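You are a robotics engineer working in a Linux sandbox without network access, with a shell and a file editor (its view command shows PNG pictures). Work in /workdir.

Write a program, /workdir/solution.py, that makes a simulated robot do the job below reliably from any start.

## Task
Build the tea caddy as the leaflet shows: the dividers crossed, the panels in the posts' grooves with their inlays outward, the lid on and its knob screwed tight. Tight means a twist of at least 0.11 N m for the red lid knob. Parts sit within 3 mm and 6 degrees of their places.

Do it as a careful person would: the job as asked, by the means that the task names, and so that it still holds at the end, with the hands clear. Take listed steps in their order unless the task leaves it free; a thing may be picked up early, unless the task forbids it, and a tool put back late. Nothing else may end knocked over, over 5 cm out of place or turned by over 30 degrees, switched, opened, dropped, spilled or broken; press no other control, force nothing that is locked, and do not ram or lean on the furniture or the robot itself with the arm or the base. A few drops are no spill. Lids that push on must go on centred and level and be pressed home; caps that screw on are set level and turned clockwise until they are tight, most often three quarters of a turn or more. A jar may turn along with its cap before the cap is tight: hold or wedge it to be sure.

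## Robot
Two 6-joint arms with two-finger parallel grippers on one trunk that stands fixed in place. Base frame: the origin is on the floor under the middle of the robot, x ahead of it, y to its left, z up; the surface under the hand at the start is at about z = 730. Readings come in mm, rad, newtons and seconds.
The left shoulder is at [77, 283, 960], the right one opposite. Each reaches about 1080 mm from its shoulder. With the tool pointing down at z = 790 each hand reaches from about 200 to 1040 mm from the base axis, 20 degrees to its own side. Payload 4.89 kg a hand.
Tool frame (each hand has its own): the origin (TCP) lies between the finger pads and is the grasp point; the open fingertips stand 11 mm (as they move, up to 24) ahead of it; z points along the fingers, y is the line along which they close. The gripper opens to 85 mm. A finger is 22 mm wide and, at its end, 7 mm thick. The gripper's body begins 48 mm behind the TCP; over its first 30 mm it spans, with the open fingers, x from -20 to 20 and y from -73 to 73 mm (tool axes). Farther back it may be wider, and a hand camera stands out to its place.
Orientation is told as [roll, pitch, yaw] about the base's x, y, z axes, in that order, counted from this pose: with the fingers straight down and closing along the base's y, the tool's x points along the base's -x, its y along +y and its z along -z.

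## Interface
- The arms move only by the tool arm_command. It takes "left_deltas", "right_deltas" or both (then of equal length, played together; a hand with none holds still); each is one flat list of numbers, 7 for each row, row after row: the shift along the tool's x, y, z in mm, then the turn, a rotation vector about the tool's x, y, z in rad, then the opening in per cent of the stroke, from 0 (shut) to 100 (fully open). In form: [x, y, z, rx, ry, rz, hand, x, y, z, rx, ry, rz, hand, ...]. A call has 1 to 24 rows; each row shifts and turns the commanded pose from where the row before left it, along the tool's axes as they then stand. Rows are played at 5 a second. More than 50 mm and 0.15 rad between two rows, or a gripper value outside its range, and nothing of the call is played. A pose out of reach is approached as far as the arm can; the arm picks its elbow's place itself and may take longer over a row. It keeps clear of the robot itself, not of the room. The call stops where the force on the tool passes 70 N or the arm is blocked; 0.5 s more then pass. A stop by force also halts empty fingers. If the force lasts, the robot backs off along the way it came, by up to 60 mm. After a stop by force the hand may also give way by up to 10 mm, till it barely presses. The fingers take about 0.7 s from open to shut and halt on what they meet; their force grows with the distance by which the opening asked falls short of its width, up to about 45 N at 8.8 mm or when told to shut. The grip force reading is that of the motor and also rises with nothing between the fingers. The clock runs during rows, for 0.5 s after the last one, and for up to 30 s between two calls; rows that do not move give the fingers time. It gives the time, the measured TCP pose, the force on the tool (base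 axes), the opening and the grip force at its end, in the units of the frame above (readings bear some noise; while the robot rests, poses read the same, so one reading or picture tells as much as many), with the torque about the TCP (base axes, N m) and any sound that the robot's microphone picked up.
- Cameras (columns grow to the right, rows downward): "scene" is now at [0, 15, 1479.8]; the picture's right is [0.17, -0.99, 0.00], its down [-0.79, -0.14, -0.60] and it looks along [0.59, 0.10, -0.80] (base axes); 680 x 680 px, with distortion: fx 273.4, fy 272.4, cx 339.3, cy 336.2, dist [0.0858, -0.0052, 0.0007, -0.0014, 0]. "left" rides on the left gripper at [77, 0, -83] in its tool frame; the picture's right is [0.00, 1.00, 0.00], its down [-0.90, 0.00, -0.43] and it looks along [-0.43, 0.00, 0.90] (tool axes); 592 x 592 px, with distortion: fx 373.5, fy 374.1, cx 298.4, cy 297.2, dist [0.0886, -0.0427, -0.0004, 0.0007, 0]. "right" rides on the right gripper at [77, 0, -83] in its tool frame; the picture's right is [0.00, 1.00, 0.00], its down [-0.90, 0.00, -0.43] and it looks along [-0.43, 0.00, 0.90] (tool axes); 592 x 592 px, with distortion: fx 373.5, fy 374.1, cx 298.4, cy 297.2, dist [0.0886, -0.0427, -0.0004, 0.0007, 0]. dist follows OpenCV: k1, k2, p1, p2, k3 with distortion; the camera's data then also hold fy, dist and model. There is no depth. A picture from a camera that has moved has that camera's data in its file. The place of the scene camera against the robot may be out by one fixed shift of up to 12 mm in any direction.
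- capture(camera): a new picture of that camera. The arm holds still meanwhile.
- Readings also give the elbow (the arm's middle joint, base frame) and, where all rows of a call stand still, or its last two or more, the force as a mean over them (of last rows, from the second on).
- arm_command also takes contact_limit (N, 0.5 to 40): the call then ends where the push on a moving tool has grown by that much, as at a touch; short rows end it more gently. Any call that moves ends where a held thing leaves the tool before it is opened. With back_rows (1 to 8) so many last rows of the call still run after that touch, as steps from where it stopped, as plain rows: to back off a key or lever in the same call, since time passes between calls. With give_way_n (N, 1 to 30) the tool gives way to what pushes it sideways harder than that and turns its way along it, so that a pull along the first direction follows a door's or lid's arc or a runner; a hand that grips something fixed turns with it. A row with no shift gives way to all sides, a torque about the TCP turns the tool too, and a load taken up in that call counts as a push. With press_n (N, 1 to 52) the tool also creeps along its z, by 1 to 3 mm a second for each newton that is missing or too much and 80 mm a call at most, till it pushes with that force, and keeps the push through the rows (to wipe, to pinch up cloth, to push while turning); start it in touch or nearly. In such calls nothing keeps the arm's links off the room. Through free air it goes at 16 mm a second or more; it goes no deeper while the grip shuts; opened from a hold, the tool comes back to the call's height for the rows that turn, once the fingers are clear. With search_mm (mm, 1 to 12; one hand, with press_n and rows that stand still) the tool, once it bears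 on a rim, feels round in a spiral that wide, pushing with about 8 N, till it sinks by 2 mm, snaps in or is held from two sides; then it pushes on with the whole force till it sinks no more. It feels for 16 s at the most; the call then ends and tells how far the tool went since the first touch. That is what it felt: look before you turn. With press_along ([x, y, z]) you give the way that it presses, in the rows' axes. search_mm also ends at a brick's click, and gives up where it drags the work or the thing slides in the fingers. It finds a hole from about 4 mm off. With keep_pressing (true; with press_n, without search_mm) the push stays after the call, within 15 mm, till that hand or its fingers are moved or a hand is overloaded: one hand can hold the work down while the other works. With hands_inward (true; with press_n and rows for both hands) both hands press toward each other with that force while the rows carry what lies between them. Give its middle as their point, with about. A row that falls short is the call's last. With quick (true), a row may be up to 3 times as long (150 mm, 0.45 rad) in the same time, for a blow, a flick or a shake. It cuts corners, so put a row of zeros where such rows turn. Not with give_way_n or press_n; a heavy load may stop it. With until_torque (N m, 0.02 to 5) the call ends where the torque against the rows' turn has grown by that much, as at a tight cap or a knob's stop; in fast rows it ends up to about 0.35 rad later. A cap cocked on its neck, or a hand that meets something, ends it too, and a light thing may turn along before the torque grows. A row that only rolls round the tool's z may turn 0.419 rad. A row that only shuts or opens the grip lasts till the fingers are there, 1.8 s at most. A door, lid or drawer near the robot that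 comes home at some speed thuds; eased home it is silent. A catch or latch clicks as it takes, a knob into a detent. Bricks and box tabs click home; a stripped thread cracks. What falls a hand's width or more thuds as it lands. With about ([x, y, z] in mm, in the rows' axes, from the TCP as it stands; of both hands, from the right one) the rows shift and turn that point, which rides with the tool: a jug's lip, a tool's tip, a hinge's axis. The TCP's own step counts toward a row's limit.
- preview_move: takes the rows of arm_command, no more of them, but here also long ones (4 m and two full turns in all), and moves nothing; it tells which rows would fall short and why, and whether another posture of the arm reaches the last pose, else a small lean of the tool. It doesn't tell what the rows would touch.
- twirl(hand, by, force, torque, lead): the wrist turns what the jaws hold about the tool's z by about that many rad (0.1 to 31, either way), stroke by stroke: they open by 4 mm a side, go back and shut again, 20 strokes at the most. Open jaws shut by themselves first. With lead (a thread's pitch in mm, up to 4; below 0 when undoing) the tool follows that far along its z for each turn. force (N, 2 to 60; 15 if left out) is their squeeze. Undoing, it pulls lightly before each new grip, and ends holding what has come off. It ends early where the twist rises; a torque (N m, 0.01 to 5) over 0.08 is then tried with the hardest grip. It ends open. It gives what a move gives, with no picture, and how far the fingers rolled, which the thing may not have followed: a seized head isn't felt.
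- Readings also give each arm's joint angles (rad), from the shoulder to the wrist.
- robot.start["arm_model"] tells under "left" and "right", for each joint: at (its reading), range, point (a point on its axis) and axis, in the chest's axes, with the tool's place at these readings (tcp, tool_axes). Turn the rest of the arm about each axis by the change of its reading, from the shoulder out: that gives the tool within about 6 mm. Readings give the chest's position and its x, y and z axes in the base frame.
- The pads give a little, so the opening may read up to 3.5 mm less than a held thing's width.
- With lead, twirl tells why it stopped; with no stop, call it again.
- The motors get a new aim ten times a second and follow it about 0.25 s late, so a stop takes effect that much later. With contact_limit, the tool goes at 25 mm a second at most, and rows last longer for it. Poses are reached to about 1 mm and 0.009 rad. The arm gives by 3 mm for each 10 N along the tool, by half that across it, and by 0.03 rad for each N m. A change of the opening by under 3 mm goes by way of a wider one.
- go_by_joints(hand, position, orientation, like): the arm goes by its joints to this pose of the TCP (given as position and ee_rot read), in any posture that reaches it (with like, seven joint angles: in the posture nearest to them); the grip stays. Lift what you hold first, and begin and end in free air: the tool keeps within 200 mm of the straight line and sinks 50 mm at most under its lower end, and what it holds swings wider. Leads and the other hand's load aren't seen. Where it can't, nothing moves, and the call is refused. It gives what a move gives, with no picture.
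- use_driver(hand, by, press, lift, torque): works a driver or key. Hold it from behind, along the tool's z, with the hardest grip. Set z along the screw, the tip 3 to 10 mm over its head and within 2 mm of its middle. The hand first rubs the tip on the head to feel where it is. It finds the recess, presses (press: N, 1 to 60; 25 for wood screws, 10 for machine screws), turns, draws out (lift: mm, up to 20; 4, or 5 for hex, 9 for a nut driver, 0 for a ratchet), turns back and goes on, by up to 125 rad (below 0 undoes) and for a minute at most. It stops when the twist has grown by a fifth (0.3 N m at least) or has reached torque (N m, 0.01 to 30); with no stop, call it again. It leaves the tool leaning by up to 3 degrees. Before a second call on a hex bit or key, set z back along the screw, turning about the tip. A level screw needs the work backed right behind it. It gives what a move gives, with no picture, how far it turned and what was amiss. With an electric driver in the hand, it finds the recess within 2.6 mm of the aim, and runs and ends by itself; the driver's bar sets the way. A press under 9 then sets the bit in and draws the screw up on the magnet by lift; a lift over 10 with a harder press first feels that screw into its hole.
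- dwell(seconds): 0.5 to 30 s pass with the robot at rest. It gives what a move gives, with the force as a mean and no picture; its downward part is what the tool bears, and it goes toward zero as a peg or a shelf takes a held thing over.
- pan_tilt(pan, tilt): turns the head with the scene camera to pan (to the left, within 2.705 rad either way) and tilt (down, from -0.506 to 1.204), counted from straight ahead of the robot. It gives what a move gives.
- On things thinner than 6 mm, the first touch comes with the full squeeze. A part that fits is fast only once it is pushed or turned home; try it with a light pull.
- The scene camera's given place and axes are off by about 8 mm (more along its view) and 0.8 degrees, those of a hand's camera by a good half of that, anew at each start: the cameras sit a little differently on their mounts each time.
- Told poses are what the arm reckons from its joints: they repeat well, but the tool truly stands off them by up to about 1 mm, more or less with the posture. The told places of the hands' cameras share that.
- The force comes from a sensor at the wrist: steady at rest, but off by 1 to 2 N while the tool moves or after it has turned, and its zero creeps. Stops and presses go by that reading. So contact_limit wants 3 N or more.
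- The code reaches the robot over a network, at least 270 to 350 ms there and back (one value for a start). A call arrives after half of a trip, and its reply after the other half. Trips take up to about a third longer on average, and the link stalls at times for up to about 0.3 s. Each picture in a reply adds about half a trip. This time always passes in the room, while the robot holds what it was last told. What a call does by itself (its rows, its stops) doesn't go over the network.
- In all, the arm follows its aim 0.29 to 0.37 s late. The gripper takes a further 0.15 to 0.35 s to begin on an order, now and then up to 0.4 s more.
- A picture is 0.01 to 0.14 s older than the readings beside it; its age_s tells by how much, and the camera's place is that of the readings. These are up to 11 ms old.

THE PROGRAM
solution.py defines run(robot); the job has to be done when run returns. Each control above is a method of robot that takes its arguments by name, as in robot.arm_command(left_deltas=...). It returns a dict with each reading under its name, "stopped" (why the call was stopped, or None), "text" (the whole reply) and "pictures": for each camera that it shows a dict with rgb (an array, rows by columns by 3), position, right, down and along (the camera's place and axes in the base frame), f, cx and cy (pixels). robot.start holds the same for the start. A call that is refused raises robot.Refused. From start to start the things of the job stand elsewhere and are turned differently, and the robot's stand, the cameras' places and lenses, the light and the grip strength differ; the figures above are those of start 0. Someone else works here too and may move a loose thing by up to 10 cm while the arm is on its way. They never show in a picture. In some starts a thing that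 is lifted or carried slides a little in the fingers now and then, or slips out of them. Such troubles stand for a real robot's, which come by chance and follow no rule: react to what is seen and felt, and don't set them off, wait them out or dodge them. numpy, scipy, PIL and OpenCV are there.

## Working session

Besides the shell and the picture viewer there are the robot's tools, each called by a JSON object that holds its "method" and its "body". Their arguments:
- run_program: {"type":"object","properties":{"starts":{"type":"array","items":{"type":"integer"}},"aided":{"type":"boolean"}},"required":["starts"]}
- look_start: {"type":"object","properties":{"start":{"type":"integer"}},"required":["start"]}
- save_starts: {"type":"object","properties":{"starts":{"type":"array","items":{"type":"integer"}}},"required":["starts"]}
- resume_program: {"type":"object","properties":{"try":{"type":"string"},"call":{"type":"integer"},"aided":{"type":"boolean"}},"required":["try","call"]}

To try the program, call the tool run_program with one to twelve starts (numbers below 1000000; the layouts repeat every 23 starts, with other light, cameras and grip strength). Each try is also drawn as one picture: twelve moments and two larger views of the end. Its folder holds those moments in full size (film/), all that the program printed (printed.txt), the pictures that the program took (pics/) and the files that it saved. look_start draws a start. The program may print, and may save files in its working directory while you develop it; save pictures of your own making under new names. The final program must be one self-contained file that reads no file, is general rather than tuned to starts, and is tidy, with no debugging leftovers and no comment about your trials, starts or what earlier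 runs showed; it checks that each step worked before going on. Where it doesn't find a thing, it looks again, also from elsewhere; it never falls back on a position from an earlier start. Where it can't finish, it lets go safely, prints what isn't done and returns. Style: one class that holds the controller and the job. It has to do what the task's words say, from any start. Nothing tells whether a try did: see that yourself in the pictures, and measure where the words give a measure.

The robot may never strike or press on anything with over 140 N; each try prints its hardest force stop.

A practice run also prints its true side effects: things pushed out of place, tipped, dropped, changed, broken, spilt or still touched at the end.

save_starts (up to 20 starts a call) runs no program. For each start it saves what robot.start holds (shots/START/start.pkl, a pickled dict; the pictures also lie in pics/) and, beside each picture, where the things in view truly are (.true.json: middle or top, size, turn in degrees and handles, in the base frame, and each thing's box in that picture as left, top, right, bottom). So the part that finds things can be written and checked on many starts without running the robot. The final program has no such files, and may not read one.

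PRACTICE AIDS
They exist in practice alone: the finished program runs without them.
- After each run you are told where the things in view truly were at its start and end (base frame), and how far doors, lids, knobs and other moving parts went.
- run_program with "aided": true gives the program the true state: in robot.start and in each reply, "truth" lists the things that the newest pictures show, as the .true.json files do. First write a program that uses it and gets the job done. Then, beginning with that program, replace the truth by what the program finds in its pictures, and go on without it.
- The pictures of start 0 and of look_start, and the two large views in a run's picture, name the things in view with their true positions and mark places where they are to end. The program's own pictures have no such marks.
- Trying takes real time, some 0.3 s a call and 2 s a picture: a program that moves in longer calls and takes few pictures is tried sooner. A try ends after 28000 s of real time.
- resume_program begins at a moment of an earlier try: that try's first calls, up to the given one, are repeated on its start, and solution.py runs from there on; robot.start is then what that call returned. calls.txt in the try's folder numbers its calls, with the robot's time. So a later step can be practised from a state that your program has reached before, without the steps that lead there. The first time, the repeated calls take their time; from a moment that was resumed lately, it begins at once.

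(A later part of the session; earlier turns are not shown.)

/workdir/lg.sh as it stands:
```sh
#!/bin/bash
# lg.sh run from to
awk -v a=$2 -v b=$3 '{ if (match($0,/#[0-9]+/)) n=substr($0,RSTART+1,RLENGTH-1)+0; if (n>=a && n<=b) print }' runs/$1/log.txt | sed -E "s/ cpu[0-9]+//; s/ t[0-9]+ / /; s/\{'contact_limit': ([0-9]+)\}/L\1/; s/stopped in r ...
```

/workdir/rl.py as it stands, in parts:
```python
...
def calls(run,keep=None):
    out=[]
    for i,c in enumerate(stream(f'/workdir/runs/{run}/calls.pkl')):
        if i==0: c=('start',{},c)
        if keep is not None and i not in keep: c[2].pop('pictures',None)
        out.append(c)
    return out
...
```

```bash
cd /workdir; f() { grep -E "== |MISHAP|TEST|DRAG|dragged|plan |stock|GAVE|pick |recognise" runs/016_start$1/log.txt | awk -v a=$2 -v b=$3 '{ if (match($0,/#[0-9]+/)) n=substr($0,RSTART+1,RLENGTH-1)+0; if (n>=a && n<=b) print }' | sed -E "s/ t[0-9]+ cpu[0-9]+//; s/  +/ /g; s/\[ /[/g; s/ \]/]/g; s/([0-9]\.[0-9])[0-9]/\1/g; s/ roll.*//" | cut -c1-170; }; declare -f f > /tmp/f.sh; echo 55; f 55 32 100; echo 57; f 57 32 100; echo 58; f 58 32 80
```

```text
55
 #38 TEST DROP at [-309.6 -60.7 93.2] [0.2 0.3 -0.1]
 #41 MISHAP Mishap('the divider slipped out of the fingers')
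 #45 recognise divider 1 [-0.6 -1.8 3.1] [88.5 -10.3 10.3] up [0.2 0.9 0.0] seen False TRUTH d [-157.6 -223.6 -5.7] yaw -143.0 tilt 6
 #49 recognise divider 1 [-3.4 -3.7 12.5] [83.5 3.8 -0.4] up [-0.0 0.9 0.1] seen True TRUTH d [-157. -220.3 3.7] yaw -143.0 tilt 6
 #53 recognise divider 1 [0. -3.5 4.9] [-100.5 0.7 1.2] up [-0.0 -0.9 -0.1] seen False TRUTH d [-159.3 -222.8 -4.] yaw -143.0 tilt 6
 #57 recognise divider 3 [-232.0 -53.9 14.2] [-0.3 -7.5 -7.8] up [0.1 0. 0.9] seen True TRUTH d [-30.8 -23.1 5.4] yaw -143.0 tilt 6
 #57 pick divider [-324.5 3.0 4.0] [0.0 -0.0 -0.0] final w 5.0 tcp [2. 0. 26.] lean 7>8
 #64 MISHAP Mishap('the divider slipped out of the fingers')
 #68 recognise divider 4 [-325.5 -21.6 -8.0] [-1.1 -144.9 105.9] up [-0. -0.9 -0.3] seen True TRUTH d [0.2 0.1 0.1] yaw -136.0 tilt 108
 #68 pick divider [-232.0 -53.9 14.2] [-0.3 -7.5 -7.8] REST [440. 78. -5.] [0. 0. -89.9] w 5.0 tcp [-30. 0. 26.] lean 8>0
 #84 recognise divider 3 [440.9 117.2 -5.3] [-0.1 0.2 -90.1] up [-0. -0. 1.] seen True TRUTH d [0.3 -0. -0.2] yaw 135.0 tilt 0
 #84 pick divider [440.9 117.2 -5.3] [-0.1 0.2 -90.1] final w 5.0 tcp [-0. 0. 26.] lean 0>0
57
 #47 recognise divider 3 [-60.1 217.9 -5.0] [0.2 0.0 -15.1] up [-0. 0. 1.] seen True TRUTH d [-0.3 -0.3 2.5] yaw 165.0 tilt 0
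 #47 pick divider [-60.1 217.9 -5.0] [0.2 0.0 -15.1] final w 5.0 tcp [0. -0. 26.] lean 0>0
#68 == 1 a lower divider
 #68 pick divider [-324.8 -64.9 4.2] [0.1 0.0 0.] REST [-60. 218. -5.] [0. 0. -15.0] w 5.0 tcp [6. 0. 25.] lean 23>22
 #75 TEST DROP at [-206.8 62.5 94.8] [0.1 0.3 0.1]
 #78 MISHAP Mishap('the divider slipped out of the fingers')
 #82 recognise divider 1 [-58.1 210.2 13.6] [-24.2 -18.1 5.3] up [0.2 -0.4 0.8] seen False TRUTH d [57.8 -191.6 -3.8] yaw -180.0 tilt 0
 #86 recognise divider 1 [-49.1 210.4 17.8] [-29.2 -6.4 1.5] up [0.1 -0.4 0.8] seen True TRUTH d [48.7 -191.8 0.4] yaw -180.0 tilt 0
 #90 recognise divider 1 [-53.7 208.7 19.3] [-25.1 -6.2 1.4] up [0.1 -0.4 0.9] seen True TRUTH d [53.4 -190.1 1.9] yaw -180.0 tilt 0
 #90 plan False 4s
 #90 DRAG divider [-324.8 138.8 4.4] [-179.6 0.0 0.1]
 #90 MISHAP Mishap('no way was found to grasp the divider')
 #90 plan False 4s
 #90 DRAG divider [-324.8 138.8 4.4] [-179.6 0.0 0.1]
 #90 MISHAP Mishap('no way was found to grasp the divider')
 #90 plan False 4s
 #90 DRAG divider [-324.8 138.8 4.4] [-179.6 0.0 0.1]
 #90 MISHAP Mishap('no way was found to grasp the divider')
 #90 plan False 4s
 #90 DRAG divider [-324.8 138.8 4.4] [-179.6 0.0 0.1]
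 #90 MISHAP Mishap('no way was found to grasp the divider')
 #90 plan False 4s
 #90 DRAG divider [-324.8 138.8 4.4] [-179.6 0.0 0.1]
 #90 MISHAP Mishap('no way was found to grasp the divider')
#90 GAVE UP
#90 == 2 an upper divider
 #90 pick divider [-324.8 70.9 4.4] [-179.6 0.1 0.0] REST [220. 238. -5.] [173.8 -46.6 -0.] w 5.0 tcp [6. -0. -25.] lean 23>23
58
 #38 TEST DROP at [-113.8 -10.5 93.4] [0.3 0.2 -0.2]
 #41 MISHAP Mishap('the divider slipped out of the fingers')
 #45 recognise divider 4 [-45.3 -10.7 24.8] [-14.6 1.5 171.5] up [-0.1 0.0 0.9] seen True TRUTH d [-56.4 -49.1 8.6] yaw -136.0 tilt 4
 #49 recognise divider 3 [-47.7 -11.7 26.9] [-17.9 -11.8 166.9] up [-0.1 -0.1 0.9] seen True TRUTH d [-55.4 -46.7 10.6] yaw -136.0 tilt 4
 #53 recognise divider 4 [-47.6 -13.1 25.9] [-10.5 -5.0 169.7] up [-0.1 -0.0 0.9] seen True TRUTH d [-56.5 -45.7 9.6] yaw -136.0 tilt 4
 #53 pick divider [-47.6 -13.1 25.9] [-10.5 -5.0 169.7] final w 5.0 tcp [0. 0. 26.] lean 8>0
 #55 MISHAP Mishap('the divider has moved')
 #59 recognise divider 3 [-47.7 -12.9 25.4] [-10. -6.3 169.8] up [-0.1 -0.0 0.9] seen True TRUTH d [-56.3 -45.8 9.1] yaw -136.0 tilt 4
 #59 pick divider [-47.7 -12.9 25.4] [-10. -6.3 169.8] final w 5.0 tcp [0. 0. 26.] lean 8>0
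 #61 MISHAP Mishap('the divider has moved')
 #65 recognise divider 3 [-49.0 -18.0 29.5] [-7.2 -10.6 174.9] up [-0.0 -0.1 0.9] seen True TRUTH d [-59.1 -41.2 13.3] yaw -136.0 tilt 4
 #65 pick divider [-49.0 -18.0 29.5] [-7.2 -10.6 174.9] final w 5.0 tcp [0. 0. 26.] lean 8>0
 #67 MISHAP Mishap('the divider has moved')
 #71 recognise divider 3 [-49.3 -19.1 31.0] [-8.0 -13.3 174.6] up [-0.0 -0.1 0.9] seen True TRUTH d [-59.6 -40.3 14.8] yaw -136.0 tilt 4
 #71 pick divider [-49.3 -19.1 31.0] [-8.0 -13.3 174.6] final w 5.0 tcp [-2. 0. 26.] lean 9>8
 #73 MISHAP Mishap('the divider has moved')
 #77 recognise divider 4 [-50.1 -19.2 31.7] [-7.3 -13.9 174.5] up [-0.0 -0.1 0.9] seen True TRUTH d [-59.1 -39.7 15.4] yaw -136.0 tilt 4
 #77 pick divider [-50.1 -19.2 31.7] [-7.3 -13.9 174.5] final w 5.0 tcp [-2. 0. 26.] lean 10>8
 #79 MISHAP Mishap('the divider has moved')
#79 GAVE UP
#79 == 1 a lower divider
```

```bash
cd /workdir; source /tmp/f.sh; grep -E "blocked" runs/016_start53/log.txt | grep play | cut -c1-260; f 53 395 520 | grep -v "recognise \(lid\|knob\)"; grep -E "check|TEST" -B1 runs/016_start51/log.txt | grep "track panel" | cut -c1-170
```

```text
      #561 t1122 cpu92 play 8 {} F [-1.8, -0.6, 2.1] gap 85.0 stopped in row 8 (right hand): the arm was blocked (forearm on somethi tool [-94.78 -58.62  17.51] [ 1.38 11.24 -1.78]
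      #562 t1124 cpu92 play 3 {} F [-2.2, -0.8, 2.0] gap 85.0 stopped in row 2 (right hand): the arm was blocked (forearm on somethi tool [-73.09 -60.35  14.69] [ 0.72  2.79 -5.56]
      #668 t1329 cpu109 play 8 {} F [0.1, 0.2, -2.0] gap 85.0 stopped in row 8 (right hand): the arm was blocked; the commanded pose tool [-96.22 -56.38  17.7 ] [ 0.87 10.14  7.98]
      #669 t1330 cpu109 play 4 {} F [-0.2, 0.2, -1.9] gap 85.0 stopped in row 2 (right hand): the arm was blocked (forearm on somethi tool [-118.52  -53.35   21.42] [ 3.39 17.72 14.45]
      #670 t1332 cpu109 play 3 {} F [-1.0, 0.2, -2.1] gap 85.0 stopped in row 2 (right hand): the arm was blocked; the commanded pose tool [-98.39 -61.32  19.68] [ -3.58   1.93 -18.  ]
#414 == 11 a panel
 #414 pick panel [-63.8 -128.7 -16.1] [99.2 7.4 9.] REST [180. 118. -12.5] [89.4 -11.7 -11.7] w 56.0 tcp [-25. 19. 0.] lean 10>0
 #429 recognise panel 4 [179.8 117.2 -12.8] [89.6 -11.8 -11.5] up [0. 1. -0.] seen True TRUTH d [0.6 -0.3 1.3] yaw 165.0 tilt 90
 #429 pick panel [179.8 117.2 -12.8] [89.6 -11.8 -11.5] REST [-185. 139. 38.5] [-127.2 0. 127.2] w 56.0 tcp [-14. 20. -0.] lean 45>45
 #458 MISHAP Mishap('the panel slipped out of the fingers')
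 #463 recognise panel 5 [-188.7 201.9 -12.8] [60.4 -74.8 -62.1] up [0.1 0.9 0.] seen True TRUTH d [1.2 -1.4 0.3] yaw 89.0 tilt 90
 #467 recognise panel 4 [-188.1 201.5 -11.8] [61.1 -75.0 -62.3] up [0.1 0.9 -0.0] seen True TRUTH d [0.6 -1.1 1.3] yaw 89.0 tilt 90
 #471 recognise panel 5 [-188.5 201.6 -12.3] [60.9 -74.9 -62.5] up [0.1 0.9 -0.] seen True TRUTH d [0.9 -1.1 0.8] yaw 89.0 tilt 90
 #471 pick panel [-188.5 201.6 -12.3] [60.9 -74.9 -62.5] REST [-185. 3. 38.5] [-0. -90. 0.] w 56.0 tcp [39. 14. 0.] lean 35>45
 #481 MISHAP Mishap('the panel slipped out of the fingers')
 #485 recognise panel 2 [-191.6 -20.5 40.3] [15.5 24.8 2.5] up [-0.4 0.2 0.8] seen False TRUTH d [31.4 9.1 -6.5] yaw 151.0 tilt 66
 #490 recognise panel 4 [-176.3 -24.5 11.3] [56.3 -51.5 -75.4] up [-0.0 0.9 0.3] seen True TRUTH d [15.1 14.1 -35.6] yaw 152.0 tilt 67
 #494 recognise panel 3 [-195.9 -110.1 14.6] [-4.3 -7.4 0.2] up [0.1 -0.0 0.9] seen False TRUTH d [34.7 99.7 -32.2] yaw 152.0 tilt 67
 #498 recognise panel 3 [-189.4 -4.0 56.6] [24.0 47.6 35.7] up [-0.5 0.5 0.6] seen False TRUTH d [4.1 0.6 19.8] yaw 90.0 tilt 90
 #502 recognise panel 3 [-202.0 189.2 11.7] [7.0 -0.0 0.0] up [0. 0.1 0.9] seen True TRUTH d [16.5 -192.7 -25.1] yaw 90.0 tilt 90
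 #506 recognise panel 4 [-184.8 206.9 19.6] [25.3 30.3 172.7] up [0.2 0.3 0.9] seen False TRUTH d [-0.7 -210.4 -17.2] yaw 90.0 tilt 90
     #442 t918 cpu57 track panel [0.33 0.06 0.02] [-0.18 -0.08  0.26] seen True  n 127 q 0.57 TRUTH d [-1.4  0.5  0.1] yaw 45.0 tilt 0
     #463 t959 cpu58 track panel [-0.33  0.41  0.02] [-0.12 -0.28 -0.02] seen True  n 127 q 0.57 TRUTH d [-0.9 -0.   0.1] yaw -135.0 tilt 0
     #508 t1056 cpu61 track panel [-0.59 -0.07 -0.09] [ 0.08  0.36 -0.02] seen True  n 80 q 0.56 TRUTH d [-0.9  0.5 -0. ] yaw 135.0 tilt 180
     #545 t1134 cpu63 track panel [ 0.16 -0.44 -0.08] [-0.34 -0.47 -0.08] seen True  n 126 q 0.56 TRUTH d [-0.4  0.5 -0. ] yaw 135.0 tilt 0
```

```bash
cd /workdir; ./lg.sh 016_start53 429 482 170 | grep -v "sway\|align" | cut -c1-150 | head -50; python3 - <<'E'
from rl import *
import core as S
C=calls('016_start53',set())
for n in (559,560,561,562,668,669,670):
    r=C[n][2]
    if 'right_position' in r: print(n,r['right_position'],r['right_ee_rot'],r['right_elbow'],r['right_joint angles'])
E
```

```text
 #429 recognise panel 4 [179.88 117.27 -12.88] [89.64 -11.85 -11.54] up [0. 1. -0.] seen True TRUTH d [0.6 -0.3 1.3] yaw 165.0 tilt 90
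 #429 pick panel [179.88 117.27 -12.88] [89.64 -11.85 -11.54] REST [-185. 139. 38.5] [-127.28 0. 127.28] w 56.0 tcp [-14. 20. -0.] lean 45>45 roll 3>-
 #431 track panel [0.46 -0.27 0.02] [-0. -0.02 -0.08] seen True n 90 q 0.51 TRUTH d [0.2 -0.1 1.] yaw 165.0 tilt 90
 #433 play 16 L7 F [0.4, -0.6, 1.1] gap 69.9 tool [0.4 -0.12 -0.88] [-0. 0. 0.]
 #434 gap 55.9
 #437 track panel [2.81 -4.5 -0.23] [-0.04 -0.13 -3.94] seen True SHIFT n 88 q 0.40 TRUTH d [0.6 -3.1 0.4] yaw -87.0 tilt 90
 #439 play 15 L7 F [-0.4, 0.1, -0.4] gap 55.9 held [-14.85 0.21 1.68] [0.31 0.59 -0.4]
 #440 track panel [-0.12 0.32 0.06] [-0.02 -0.03 0.04] seen True n 88 q 0.44 TRUTH d [0.1 -2. 0.4] yaw -152.0 tilt 91
 #444 play 9 L5 F [0.2, 0.1, 0.9] TOUCH6 held [-9.54 0.01 0.69] [0.15 0.28 -0.02]
 #446 track panel [-0.15 0.2 0.06] [-0.02 -0.03 -0.08] seen True n 88 q 0.44 TRUTH d [0.2 -2.5 1.4] yaw -178.0 tilt 91
 #450 play 9 L5 F [0.3, 0.0, 1.4] TOUCH6 held [-9.59 0.35 -0.02] [0.28 -0.09 -0.24]
 #452 track panel [-0.15 0.23 0.05] [-0.02 -0.03 0.03] seen True n 88 q 0.44 TRUTH d [0. -2.6 0.9] yaw 144.0 tilt 90
 #457 play 9 L5 F [-0.6, 0.0, -0.4] TOUCH6 held [-9.2 -0.4 0.66] [0.14 0.26 0.28]
 #458 MISHAP Mishap('the panel slipped out of the fingers')
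 #463 recognise panel 5 [-188.77 201.93 -12.8] [60.46 -74.83 -62.15] up [0.19 0.98 0.] seen True TRUTH d [1.2 -1.4 0.3] yaw 89.0 tilt 90
 #467 recognise panel 4 [-188.16 201.59 -11.85] [61.12 -75.07 -62.32] up [0.18 0.98 -0.01] seen True TRUTH d [0.6 -1.1 1.3] yaw 89.0 tilt 90
 #471 recognise panel 5 [-188.5 201.67 -12.33] [60.97 -74.92 -62.59] up [0.18 0.98 -0.] seen True TRUTH d [0.9 -1.1 0.8] yaw 89.0 tilt 90
 #471 pick panel [-188.5 201.67 -12.33] [60.97 -74.92 -62.59] REST [-185. 3. 38.5] [-0. -90. 0.] w 56.0 tcp [39. 14. 0.] lean 35>45 roll -85>-68 reach
 #473 track panel [-0.43 0.3 -0.04] [-0.07 -0.01 -0.07] seen True n 120 q 0.43 TRUTH d [0.8 -1.6 1.] yaw 89.0 tilt 90
 #475 play 16 L7 F [0.1, -0.7, 0.5] gap 69.9 tool [0. -0.42 -0.85] [-0. 0. 0.]
 #476 gap 55.9
 #479 track panel [-0.77 0.46 -0.11] [0.01 0.05 -0.17] seen True n 103 q 0.40 TRUTH d [-0. -1. 0.8] yaw 178.0 tilt 89
 #481 play 16 L7 F [-0.1, -0.5, -0.3] gap 0.0 stopped in row 10 (right hand): the held thing left the tool; the comm tool [25.53 -0.45 -25.09] [0.11 0
 #481 MISHAP Mishap('the panel slipped out of the fingers')
559 [303.1, -508.8, 980.2] [-0.002, 0.253, -0.623] [-60.1, -276.0, 1341.9] [-0.836, -0.456, 0.0, 2.292, 1.588, 1.625, -0.208]
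561 [248.5, -307.7, 952.6] [-0.028, -0.114, -0.701] [-257.0, -413.8, 1243.1] [0.003, -0.843, 0.0, 2.559, 1.787, 1.665, 0.705]
562 [249.5, -307.7, 954.2] [-0.024, -0.121, -0.719] [-257.0, -414.9, 1244.1] [0.005, -0.84, 0.0, 2.555, 1.791, 1.669, 0.721]
668 [251.7, -309.1, 952.9] [0.019, -0.133, -0.833] [-265.8, -406.1, 1232.0] [-0.021, -0.876, 0.0, 2.574, 1.805, 1.653, 0.805]
669 [252.0, -310.2, 953.1] [0.019, -0.138, -0.836] [-265.0, -406.0, 1232.8] [-0.021, -0.871, 0.0, 2.576, 1.813, 1.658, 0.81]
670 [254.3, -309.2, 953.5] [0.019, -0.14, -0.85] [-259.9, -410.0, 1240.1] [-0.01, -0.853, 0.0, 2.571, 1.824, 1.662, 0.833]
```

View /workdir/runs/016_start53/film.png

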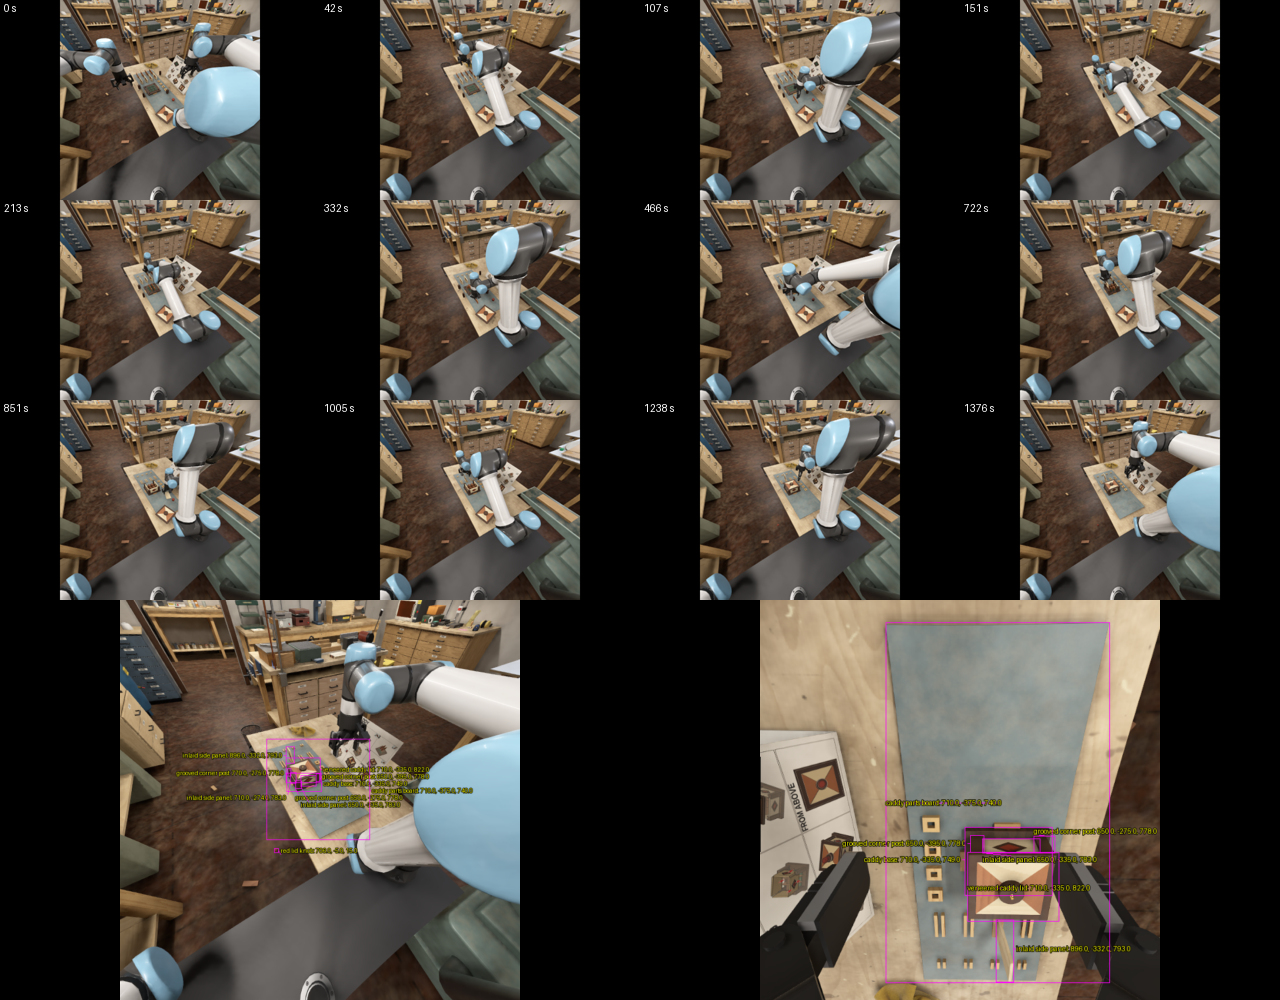

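```bash
cd /workdir; ls; wc -l src/*; cat mk.sh; cat dev.json
```

```text
cal008.pkl
cal1.npy
cal2.npy
cases.json
colours.pkl
core.py
dev.json
dev.py
dev_keep.json
e.py
ed.py
exp.py
lg.sh
lib.py
m.py
m1.png
m2.png
m3.png
mk.sh
mock.py
mont.py
pics
rl.py
rp.py
runs
shots
solution.py
src
src_v1
src_v2
src_v3
start0
t1.py
t10.py
t11.py
t12.py
t13.py
t14.py
t15.py
t16.py
t17.py
t18.py
t19.py
t2.py
t20.py
t3.py
t4.py
t5.py
t6.py
t7.py
t8.py
t9.py
tab.py
vis.py
  123 src/a_geo.py
  311 src/b_models.py
  124 src/c_pic.py
  132 src/d0_class.py
  278 src/d_eyes.py
  131 src/e_look.py
  142 src/f_plan.py
  332 src/g_job.py
  124 src/z_dbg.py
 1697 total
#!/bin/bash
cd /workdir/src; cat a_geo.py b_models.py c_pic.py d0_class.py d_eyes.py e_look.py f_plan.py g_job.py > ../core.py
cd ..; if [ "$1" = final ]; then cp core.py solution.py; else cat core.py src/z_dbg.py > solution.py; echo "_DEVS = $(cat dev.json 2>/dev/null || echo {})" >> solution.py; fi
{"547": {"drops": {"0":[0.35,0,0], "4":[0.6,0,0], "8":[0.5,0,0], "12":[0.5,0,0], "13":[0.5,0,0]}},
 "557": {"drops": {"1":[1,0,0], "5":[1,0,0], "9":[1,0,0], "12":[1,0,0], "13":[1,0,0]}},
 "483": {"drops": {"2":[0.85,0,0], "6":[0.8,0,0], "10":[0.8,0,0], "13":[0.85,0,0]}},
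 "544": {"drops": {"0":[0.05,0,0], "7":[0.1,0,0], "8":[0.05,0,0], "12":[0.75,0,0]}},
 "484": {"drops": {"0":[0.65,0,0], "2":[1,0,0], "11":[0.3,0,0], "13":[0.1,0,0]}},
 "466": {"drops": {"1":[0.45,0,0], "4":[1,-30,30], "10":[1,0,0], "12":[0.9,0,0]}}}
```

```bash
cd /workdir; cat src/a_geo.py src/b_models.py
```

```text
"""Build the tea caddy of the leaflet with one arm and the camera on its hand.

Every thing is a box model with a 4x4 pose in the robot's base frame (mm, rad). Things are found
by their colours and measured by their edges; grasps are searched against the same models.
"""
from itertools import islice, product
from types import SimpleNamespace as Record

import cv2
import numpy as np
from numpy.linalg import inv, norm
from scipy.spatial.transform import Rotation

X, Y, Z = np.eye(3)
QUARTER = np.pi / 2
DEGREE = np.pi / 180


# ---------------------------------------------------------------- geometry

def frame(at=(0, 0, 0), turn=(0, 0, 0)):
    """Poses from places and rotation vectors; either may be a stack."""
    at, turn = np.broadcast_arrays(np.asarray(at, float), np.asarray(turn, float))
    pose = np.tile(np.eye(4), at.shape[:-1] + (1, 1))
    turns = Rotation.from_rotvec(turn.reshape(-1, 3).copy()).as_matrix()
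    pose[..., :3, :3] = turns.reshape(at.shape + (3,))
    pose[..., :3, 3] = at
    return pose


def spins(axis, count):
    """Turns about an axis in even steps round the circle."""
    return frame(turn=np.outer(np.arange(count) * 2 * np.pi / count, axis))


def products(first, second):
    """Every pose of one stack followed by every pose of another."""
    return (np.reshape(first, (-1, 1, 4, 4)) @ np.reshape(second, (-1, 4, 4))).reshape(-1, 4, 4)


def turn_of(matrix):
    return Rotation.from_matrix(matrix[..., :3, :3]).as_rotvec()


def placed(pose, points):
    return points @ np.swapaxes(pose[..., :3, :3], -1, -2) + pose[..., None, :3, 3]


def moved(pose, shift=(0, 0, 0), turn=(0, 0, 0)):
    """A pose shifted, and turned about its own origin, along the base's axes."""
    result = frame(pose[..., :3, 3] + shift, turn)
    result[..., :3, :3] = result[..., :3, :3] @ pose[..., :3, :3]
    return result


def gap_between(first, second):
    """Distance and angle from one pose to another."""
    return norm(first[:3, 3] - second[:3, 3]), norm(turn_of(inv(first) @ second))


def is_askew(pose):
    """Whether none of the pose's axes is plumb."""
    return abs(pose[2, :3]).max() < np.cos(2 * DEGREE)


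def unit(vectors):
    return vectors / (norm(vectors, axis=-1, keepdims=True) + 1e-9)


def dot(first, second):
    return (first * second).sum(-1)


def grid(*values):
    return np.stack(np.meshgrid(*values, indexing="ij"), -1).reshape(-1, len(values)).astype(float)


def box(*spans):
    """The map from the cube -1..1 onto a box; a span is (low, high) or a half size."""
    low, high = np.array([(-s, s) if np.isscalar(s) else sorted(s) for s in spans], float).T
    return frame((low + high) / 2) @ np.diag([*(high - low) / 2, 1])


CORNERS = grid((-1, 1), (-1, 1), (-1, 1))


def heights(boxes):
    """Lowest and highest z of each box."""
    half = abs(boxes[..., 2, :3]).sum(-1)
    return boxes[..., 2, 3] - half, boxes[..., 2, 3] + half


def inside(boxes, points):
    return (abs(placed(inv(boxes), points)) < 1).all(-1).any(0)


def beyond(spans, points):
    """How far points lie outside a rectangle; below 0 within it."""
    return (abs(points[..., :2] - np.mean(spans, 1)) - np.ptp(spans, 1) / 2).max(-1)


def hidden(boxes, eye, points):
    """Which points lie behind or well inside a box as seen from the eye."""
    to_cube, core = inv(boxes), 1 - 0.25 / norm(boxes[:, None, :3, :3], axis=2)
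    start = placed(to_cube, points)
    way = placed(to_cube, eye[None]) - start + 1e-12
    one, other = (-core - start) / way, (core - start) / way
    enter, leave = np.minimum(one, other).max(-1), np.maximum(one, other).min(-1)
    return ((leave > np.maximum(enter, 0)) & (enter < 1)).any(0)


def clearance(first, second, most=20.0):
    """Least gap between two sets of boxes, by separating axes; below 0 where they overlap."""
    size = [norm(boxes[:, :3, :3], axis=(1, 2)) for boxes in (first, second)]
    apart = norm(first[:, None, :3, 3] - second[:, :3, 3], axis=-1)
    i, j = np.nonzero(apart < size[0][:, None] + size[1] + most)
    a, b = np.swapaxes(first[i, :3, :3], 1, 2), np.swapaxes(second[j, :3, :3], 1, 2)
    axes = unit(np.hstack([a, b, np.cross(a[:, :, None], b[:, None]).reshape(-1, 9, 3)]))
    spread = abs(axes @ np.swapaxes(np.hstack([a, b]), 1, 2)).sum(-1)
    gaps = abs(dot(axes, (first[i, :3, 3] - second[j, :3, 3])[:, None])) - spread
    return np.where(spread > 0.1, gaps, -np.inf).max(1).min(initial=most)


# ---------------------------------------------------------------- models of the things

# Each colour from light to shade: logarithms of green, red / green and blue / green, less the board's.
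COLOURS = {
    "board": [(0.05, 0, 0), (-0.45, 0.01, -0.02)],
    "pale": [(0.5, 0.11, -0.12), (0.2, 0.16, -0.18), (-0.25, 0.19, -0.23)],
    "paper": [(0.4, 0.08, -0.03), (0.05, 0.1, -0.05)],
    "dark": [(-0.45, 0.26, -0.12), (-0.8, 0.32, -0.19), (-1.2, 0.38, -0.27), (-1.8, 0.37, -0.25)],
    "green": [(-0.22, -0.16, -0.15), (-0.33, -0.28, -0.23)],
    "orange": [(-0.03, 0.4, -0.3), (-0.4, 0.47, -0.38), (-0.8, 0.52, -0.45)],
    "red": [(-0.45, 0.69, -0.18), (-0.8, 0.8, -0.25), (-1.3, 0.9, -0.35)],
    "yellow": [(0, 0.22, -0.7), (-0.7, 0.3, -0.8)],
    "black": [(-1, 0.04, -0.02), (-1.7, 0.07, -0.04)],
}
BEVEL = 0.15


def line(start, end, least=8, step=6.0):
    """Rows of a point and the direction there; short edges get more than their share."""
    start, end = np.asarray(start, float), np.asarray(end, float)
    count = least + int(norm(end - start) / step)
    points = start + np.outer((np.arange(count) + 0.5) / count, end - start)
    return np.hstack([points, np.tile(unit(end - start), (count, 1))])


def loop(corners):
    return np.vstack([line(a, b) for a, b in zip(corners, np.roll(corners, 1, 0))])


def square(half, z, x=0, y=0):
    return loop(placed(spins(Z, 4), np.array([[half, half, z]]))[:, 0] + (x, y, 0))


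def ring(radius, z):
    around = spins(Z, max(8, int(3 * radius)))
    return np.hstack([around[:, :3, 0] * radius + z * Z, around[:, :3, 1]])


def drum(radius, span):
    """Four boxes that together nearly fill a cylinder."""
    return list(spins(Z, 8)[:4] @ box(0.92 * radius, 0.38 * radius, span))


def ridges(boxes):
    """The outer edges of a body made of boxes."""
    boxes, found = np.array(boxes), []
    for solid, axis in product(boxes, range(3)):
        along, *across = np.roll(solid[:3, :3].T, -axis, 0)
        sides = grid((-1, 1), (-1, 1))
        outward = sides @ unit(np.array(across))
        for middle, out in zip(solid[:3, 3] + sides @ across, outward):
            edge = line(middle - along, middle + along)
            filled = sum(inside(boxes, edge[:, :3] + 0.05 * way) for way in outward)
            found.append(edge[filled == 1] - [*BEVEL * out, 0, 0, 0])
    return np.vstack(found)


def skin(profile):
    """Where a turned body of (radius, z) corners may show its outline.

    Rows of a point, the direction of the outline there and the normals on its two sides.
    """
    corners = np.insert(np.array(profile, float), 1, 0, axis=1)
    normals, rows = np.cross(Y, unit(np.diff(corners, axis=0))), []
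    for corner, below, above in zip(corners[1:], normals, normals[1:]):
        rows.append([corner, Y, below, above])
    for start, end, normal in zip(corners, corners[1:], normals):
        sides = placed(spins(Z, 144)[[1, -1]], normal[None])[:, 0]
        rows += [[row[:3], row[3:], *sides] for row in line(start, end, 1, 1.3)]
    return placed(spins(Z, 72), np.reshape(rows, (-1, 3))).reshape(-1, 12)


def model(boxes, edges=(), spots=(), curved=np.zeros((0, 12)), hues=(), **more):
    """spots: pairs of a colour and the points that show it, the most telling first.

    hues: further colours that the thing may seem to have.
    """
    colours = [list(COLOURS).index(name) for name, points in spots for _ in points]
    hues = np.isin(list(COLOURS), [*hues, *dict(spots)])
    return Record(boxes=np.array(boxes), edges=np.vstack([np.zeros((0, 6)), *edges]), curved=curved,
                  spots=np.vstack([np.zeros((0, 3))] + [points for _, points in spots]),
                  colours=np.array(colours, int), hues=hues, **more)


def base_model():
    """The caddy's base. The middle of its top face is the origin of the whole jig."""
    spans = (-48, -21.75), (-16.25, 16.25), (21.75, 48)
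    pads = [box(a, b, (0, 5)) for a in spans for b in spans]
    plate = [box(80, 80, (-16, 0))]
    edges = ridges(plate + pads)
    holes = [square(6.25, 0, x, y) for x, y in grid((-60, 60), (-60, 60))]
    felt = (-44, -26, -11, 11, 26, 44)
    rim = placed(spins(Z, 4), grid((55, 76), (-76, -40, 0, 40), [0])).reshape(-1, 3)
    return model(plate + pads, [edges[edges[:, 2] > -1], *holes],
                 [("green", grid(felt, felt, [5])), ("dark", rim)])


BOARD_TOP, TABLE_TOP, RAIL_HEIGHT = -16.0, -25.0, 9.0
BOARD, TABLE = ((-400, 400), (-110, 190)), ((-660, 524), (-182, 420))
RACK_ROWS = (-65, 3, 71, 139)
RACKS = {"divider": Record(x=-325, length=12, gap=3.2, width=11),
         "panel": Record(x=-185, length=35, gap=4.2, width=12)}


def jig_model():
    """The table and the work board with its chocks, racks and sockets."""
    board = box(*BOARD, (TABLE_TOP, BOARD_TOP))
    fittings = list(spins(Z, 4) @ box((80, 90.5), 25, (BOARD_TOP, BOARD_TOP + 7)))
    fittings += [frame((x, 145, BOARD_TOP)) @ box(16, 16, (0, 11)) for x in (-90, -30, 30, 90)]
    for rack, y, side in product(RACKS.values(), RACK_ROWS, (-1, 1)):
        rail = box(rack.length, (side * rack.gap, side * rack.width), (0, RAIL_HEIGHT))
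        fittings.append(frame((rack.x, y, BOARD_TOP)) @ rail)
    return model([box(*TABLE, (TABLE_TOP - 30, TABLE_TOP)), board, *fittings])


def leaflet_model():
    """A sheet that leans back from the middle of its foot line."""
    lean = frame(turn=-27 * DEGREE * X)
    face = placed(lean, grid((-200, -130, -60, 0, 60, 130, 200), [0], (8, 60, 140, 220, 285)))
    around = np.vstack([grid(np.linspace(-200, 200, 9), [-10], [0]), grid((-225, 225), (0, 20, 40), [0])])
    return model([lean @ box(225, (-5, 10), (0, 305)), box(225, (0, 193), (0, 2))],
                 spots=[("paper", face), ("pale", around)])


FLIPS = frame(turn=np.pi * np.array([0 * X, X, Y, Z]))
UP = dict(zip(("z", "-z", "x", "-x", "y", "-y"),
              frame(turn=QUARTER * np.array([0 * X, 2 * X, -Y, Y, X, -X]))))
# A part is found with one of its rests up, as it is or as an alike; it is put down on its stands.
PLATE_RESTS = {"rests": ("z", "y"), "stands": ("z", "-z", "y", "-y")}


def divider_model():
    """Slots up; x runs along it and y through it."""
    prongs = (-55.5, -22), (-16, 16), (22, 55.5)
    boxes = [box(55.5, 2.5, (-20, -0.4))] + [box(span, 2.5, (-0.4, 20)) for span in prongs]
    return model(boxes, [ridges(boxes)],
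                 [("orange", grid((0, -53, -38, 38, 53), [0], (0, -17, -8, 8, 17)))], hues=("dark",),
                 half=np.array([55.5, 2.5, 20]), alike=FLIPS[:2], **PLATE_RESTS)


def panel_model():
    """The inlay is on the -y face."""
    boxes = [box(54.5, 3.5, 28)]
    inlay = loop(np.array([(32.3, -3.5, 0), (0, -3.5, 17), (-32.3, -3.5, 0), (0, -3.5, -17)]))
    spots = np.vstack([grid((0, -20, 20), [0], (24, -24)), grid((-42, 42, -52, 52), [0], (0, -25, 25))])
    return model(boxes, [ridges(boxes), inlay], [("pale", spots)], hues=("dark", "red", "orange"),
                 half=np.array([54.5, 3.5, 28]), alike=FLIPS[[0, 3]], **PLATE_RESTS)


def post_model():
    """Tenon down, grooves in the +x and +y faces."""
    body = (-23, 33)
    boxes = [box((-11, 5), (-11, 5), body), box((3.9, 11), (3.9, 11), body), box(6, 6, (-33, -23)),
             box((5, 11), (-11, -3.9), body), box((-11, -3.9), (5, 11), body)]
    spots = np.vstack([grid([0], [0], (0, -30)), grid((-8.5, 8.5), (-8.5, 8.5), (-20, -3, 14, 30))])
    return model(boxes, [ridges(boxes)], [("dark", spots)],
                 half=np.array([11, 11, 33]), alike=products(FLIPS[:2], spins(Z, 4)), rests=("z", "x"),
                 stands=("z", "x", "-x", "y", "-y"))


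def lid_model():
    """Cream triangles toward +x and -x; the thin stud on the boss is left out."""
    plate = [box(75, 75, (-10.75, -2)), box(48.5, 48.5, (-17.5, -10.75))]
    seams = [line((18 * a, 18 * b, -2), (60 * a, 60 * b, -2)) for a, b in grid((-1, 1), (-1, 1))]
    wedge = np.array([(45, 0, -2), (56, 0, -2), (56, 48, -2), (56, -48, -2), (36, 28, -2), (36, -28, -2)])
    wedges = placed(spins(Z, 4), wedge)
    rim = placed(spins(Z, 4), grid([67], (-67, -20, 20), [-2])).reshape(-1, 3)
    return model(plate + drum(22, (-2, 9.5)),
                 [ridges(plate[:1]), square(60, -2), ring(21.8, 9.3), *seams],
                 [("dark", [(16, 0, 9.5), *rim]), ("pale", np.vstack(wedges[::2])),
                  ("orange", np.vstack(wedges[1::2]))],
                 half=np.array([75, 75, 17.5]), alike=FLIPS[:1], rests=("z",), stands=("z",))


def knob_model():
    """Foot down."""
    profile = [(0, -14.9), (11, -14.9), (11, -12.3), (8.5, -9), (8.5, -6), (15, -1), (15, 9), (12, 13),
               (6, 14.8), (0, 15)]
    spots = np.vstack([[(0, 0, 3), (0, 0, 13)], ring(12.5, 4)[::5, :3], ring(7, -13)[::5, :3]])
    boxes = drum(15, (-1, 9)) + drum(12, (-3.3, 13)) + drum(8.5, (-15, 14)) + drum(11, (-15, -12.3))
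    return model(boxes, [ring(3.3, -15)], [("red", spots)], skin(profile),
                 half=np.array([15, 15, 15]), alike=FLIPS[:1], rests=("z", "-z", "x"), stands=("z", "x"))


BASE, JIG, LEAFLET = base_model(), jig_model(), leaflet_model()
PARTS = {"lid": lid_model(), "panel": panel_model(), "divider": divider_model(),
         "post": post_model(), "knob": knob_model()}
KNOB_SEAT = 26.0 * Z                              # the tight knob's middle in the lid's frame
THREAD, PITCH = 4.0, 1.0                          # how far the knob screws down, and its lead


def leaflet_step(name, kind, place, turn, alike, gates=()):
    """A part's poses on the base, and how high above them it must pass narrow openings."""
    poses = frame(turn=turn * QUARTER * Z) @ frame(place) @ alike
    return Record(name=name, kind=kind, poses=poses, gates=gates, crossing=len(gates) > 1)


STEPS = (
    [leaflet_step("a lower divider", "divider", (0, 19, 20), turn, FLIPS[[0, 3]], [5]) for turn in (0, 2)]
    + [leaflet_step("an upper divider", "divider", (0, 19, 20), turn, FLIPS[1:3], [40, 20, 5])
       for turn in (1, 3)]
    + [leaflet_step("a post", "post", (-60, -60, 23), turn, FLIPS[:1], [10]) for turn in range(4)]
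    + [leaflet_step("a panel", "panel", (0, -60, 28), turn, FLIPS[[0, 2]], [56]) for turn in (2, 0, 1, 3)]
    + [leaflet_step("the lid", "lid", (0, 0, 66.75), 0, FLIPS[[0, 3]], [7]),
       leaflet_step("the knob", "knob", 66.75 * Z + KNOB_SEAT, 0, spins(Z, 24))])


# ---------------------------------------------------------------- model of the robot

DOWN = frame(turn=np.pi * Y)
CAMERA = frame((77, 0, -83), -25.5 * DEGREE * Y) @ frame(turn=QUARTER * Z)
STROKE = 85.0


def fingertip(gap):
    """How far the fingertips stand ahead of the TCP."""
    return 23.6 - 57.15 * (1 - np.cos(np.arcsin(gap / 114.3 - 0.11)))


def finger_boxes(gap):
    tip, half = fingertip(gap), gap / 2
    finger = np.array([box(11, (half, half + 7.5), (tip - 19, tip)),
                       box(11, (half, half + 14), (tip - 38, tip - 19)),
                       box(14, (half, half + 31), (tip - 58, tip - 38)),
                       box(20, (0, 63 + gap / 8), (-78, -48))])
    return products(spins(Z, 2), finger)


HAND_BOXES = np.array([box(38, 38, (-150, -66)), box(45, 45, (-295, -150)),
                       box((-56, -30), 17, (-105, -66)), CAMERA @ box(23, 23, (-32, 1))])


def arm_at(tools, side):
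    """The places of the arm's joints for TCP poses, and whether it can take them."""
    shoulder = np.array([60, 420 * side, 960.0])
    fingers, thumb = tools[..., :3, 2], tools[..., :3, 0]
    wrist = tools[..., :3, 3] - 242 * fingers
    out = wrist - shoulder
    radius = np.maximum(norm(out[..., :2], axis=-1), 135)
    heading = np.arctan2(out[..., 1], out[..., 0]) + side * np.arcsin(134 / radius)
    ahead = np.stack([np.cos(heading), np.sin(heading), 0 * heading], -1)
    across = np.cross(Z, ahead)
    link = np.cross(fingers, across)
    knuckle = wrist - 100 * unit(link)
    cuff = knuckle + 134 * side * across
    reach = norm(cuff - shoulder, axis=-1)
    rise = (np.arctan2(cuff[..., 2] - shoulder[2], dot(cuff - shoulder, ahead))
            + np.arccos(np.clip((425 ** 2 - 392 ** 2 + reach ** 2) / (850 * reach), -1, 1)))
    elbow = shoulder + 425 * (np.cos(rise)[..., None] * ahead + np.sin(rise)[..., None] * Z)
    roll = np.arctan2(dot(np.cross(link, thumb), fingers), -dot(link, thumb))
    able = ((reach < 810) & (reach > 160) & (radius > 260) & (rise < QUARTER + 0.55)
            & (abs(roll) < 167 * DEGREE) & (norm(link, axis=-1) > 0.4))
    return Record(joints=(wrist, knuckle, cuff, elbow), heading=heading, roll=roll, reach=reach, able=able)


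def link_boxes(tool, side):
    """Boxes round the wrist and the forearm."""
    joints, boxes = arm_at(tool, side).joints, []
    for start, end in zip(joints, joints[1:]):
        way = unit(end - start)
        swing = np.cross(X, way)
        turn = unit(swing) * np.arctan2(norm(swing), way[0])
        boxes.append(frame(start, turn) @ box((-50, norm(end - start) + 50), 50, 50))
    return np.array(boxes)


def lean_of(tools):
    return np.arccos(np.clip(-tools[..., 2, 2], -1, 1))


def tool_line(start, end, side):
    """Poses in row-sized steps from start to end, the wrist rolling the way that it can."""
    def flat(tool):
        tilt = unit(np.cross(-Z, tool[:3, 2])) * lean_of(tool)
        arm = arm_at(tool, side)
        yaw, near = turn_of(frame(turn=-tilt) @ tool @ DOWN)[2], arm.heading + arm.roll
        return np.array([*tool[:3, 3], *tilt[:2], near + (yaw - near + np.pi) % (2 * np.pi) - np.pi])

    a, b = flat(start), flat(end)
    count = int(max(norm((b - a)[:3]) / 42, norm((b - a)[3:]) / 0.125)) + 1
    steps = np.linspace(a, b, count + 1)[1:]
    return frame(steps[:, :3], steps[:, 3:] * (1, 1, 0)) @ frame(turn=steps[:, 5:] * Z) @ DOWN


def grips(width, closings, anchors, final=(), bite=8.0, angles=spins(Y, 24)):
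    """Grasps of one width: the TCP in the part's frame, from all round each closing line.

    The anchor lies between the pads, bite mm behind the fingertips. Only the anchors named in
    final serve to fit the part; all of them serve to move it or to turn it over.
    """
    around = products(closings, angles) @ frame((bite - fingertip(width)) * Z)
    return [Record(pose=frame(anchor) @ pose, width=width, final=index in final, anchor=np.array(anchor))
            for index, anchor in enumerate(anchors) for pose in around]


def plate_grips(half):
    edge = grid((0, -15, 15, -30, 30, -45, 45), [0], (half[2] - 9, 9 - half[2]))
    return (grips(2 * half[1], spins(Z, 2), edge, final=(0, 1), angles=spins(Y, 48))
            + grips(2 * half[2], UP["y"] @ spins(Z, 2), grid((0, -25, 25, -48, 48), [0], [0]), bite=0))


GRIPS = {
    "divider": plate_grips(PARTS["divider"].half),
    "panel": plate_grips(PARTS["panel"].half),
    "post": (grips(22, spins(Z, 4), grid([0], [0], (22, 5, -12)), final=[0], bite=10)
             + grips(66, UP["y"] @ spins(Z, 2), [(0, 0, 0)])),
    "lid": grips(44, spins(Z, 24), [(0, 0, 4)], final=[0], bite=3.5, angles=DOWN),
    "knob": grips(30, spins(Z, 24), [(0, 0, 4)], final=[0]),
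}
```

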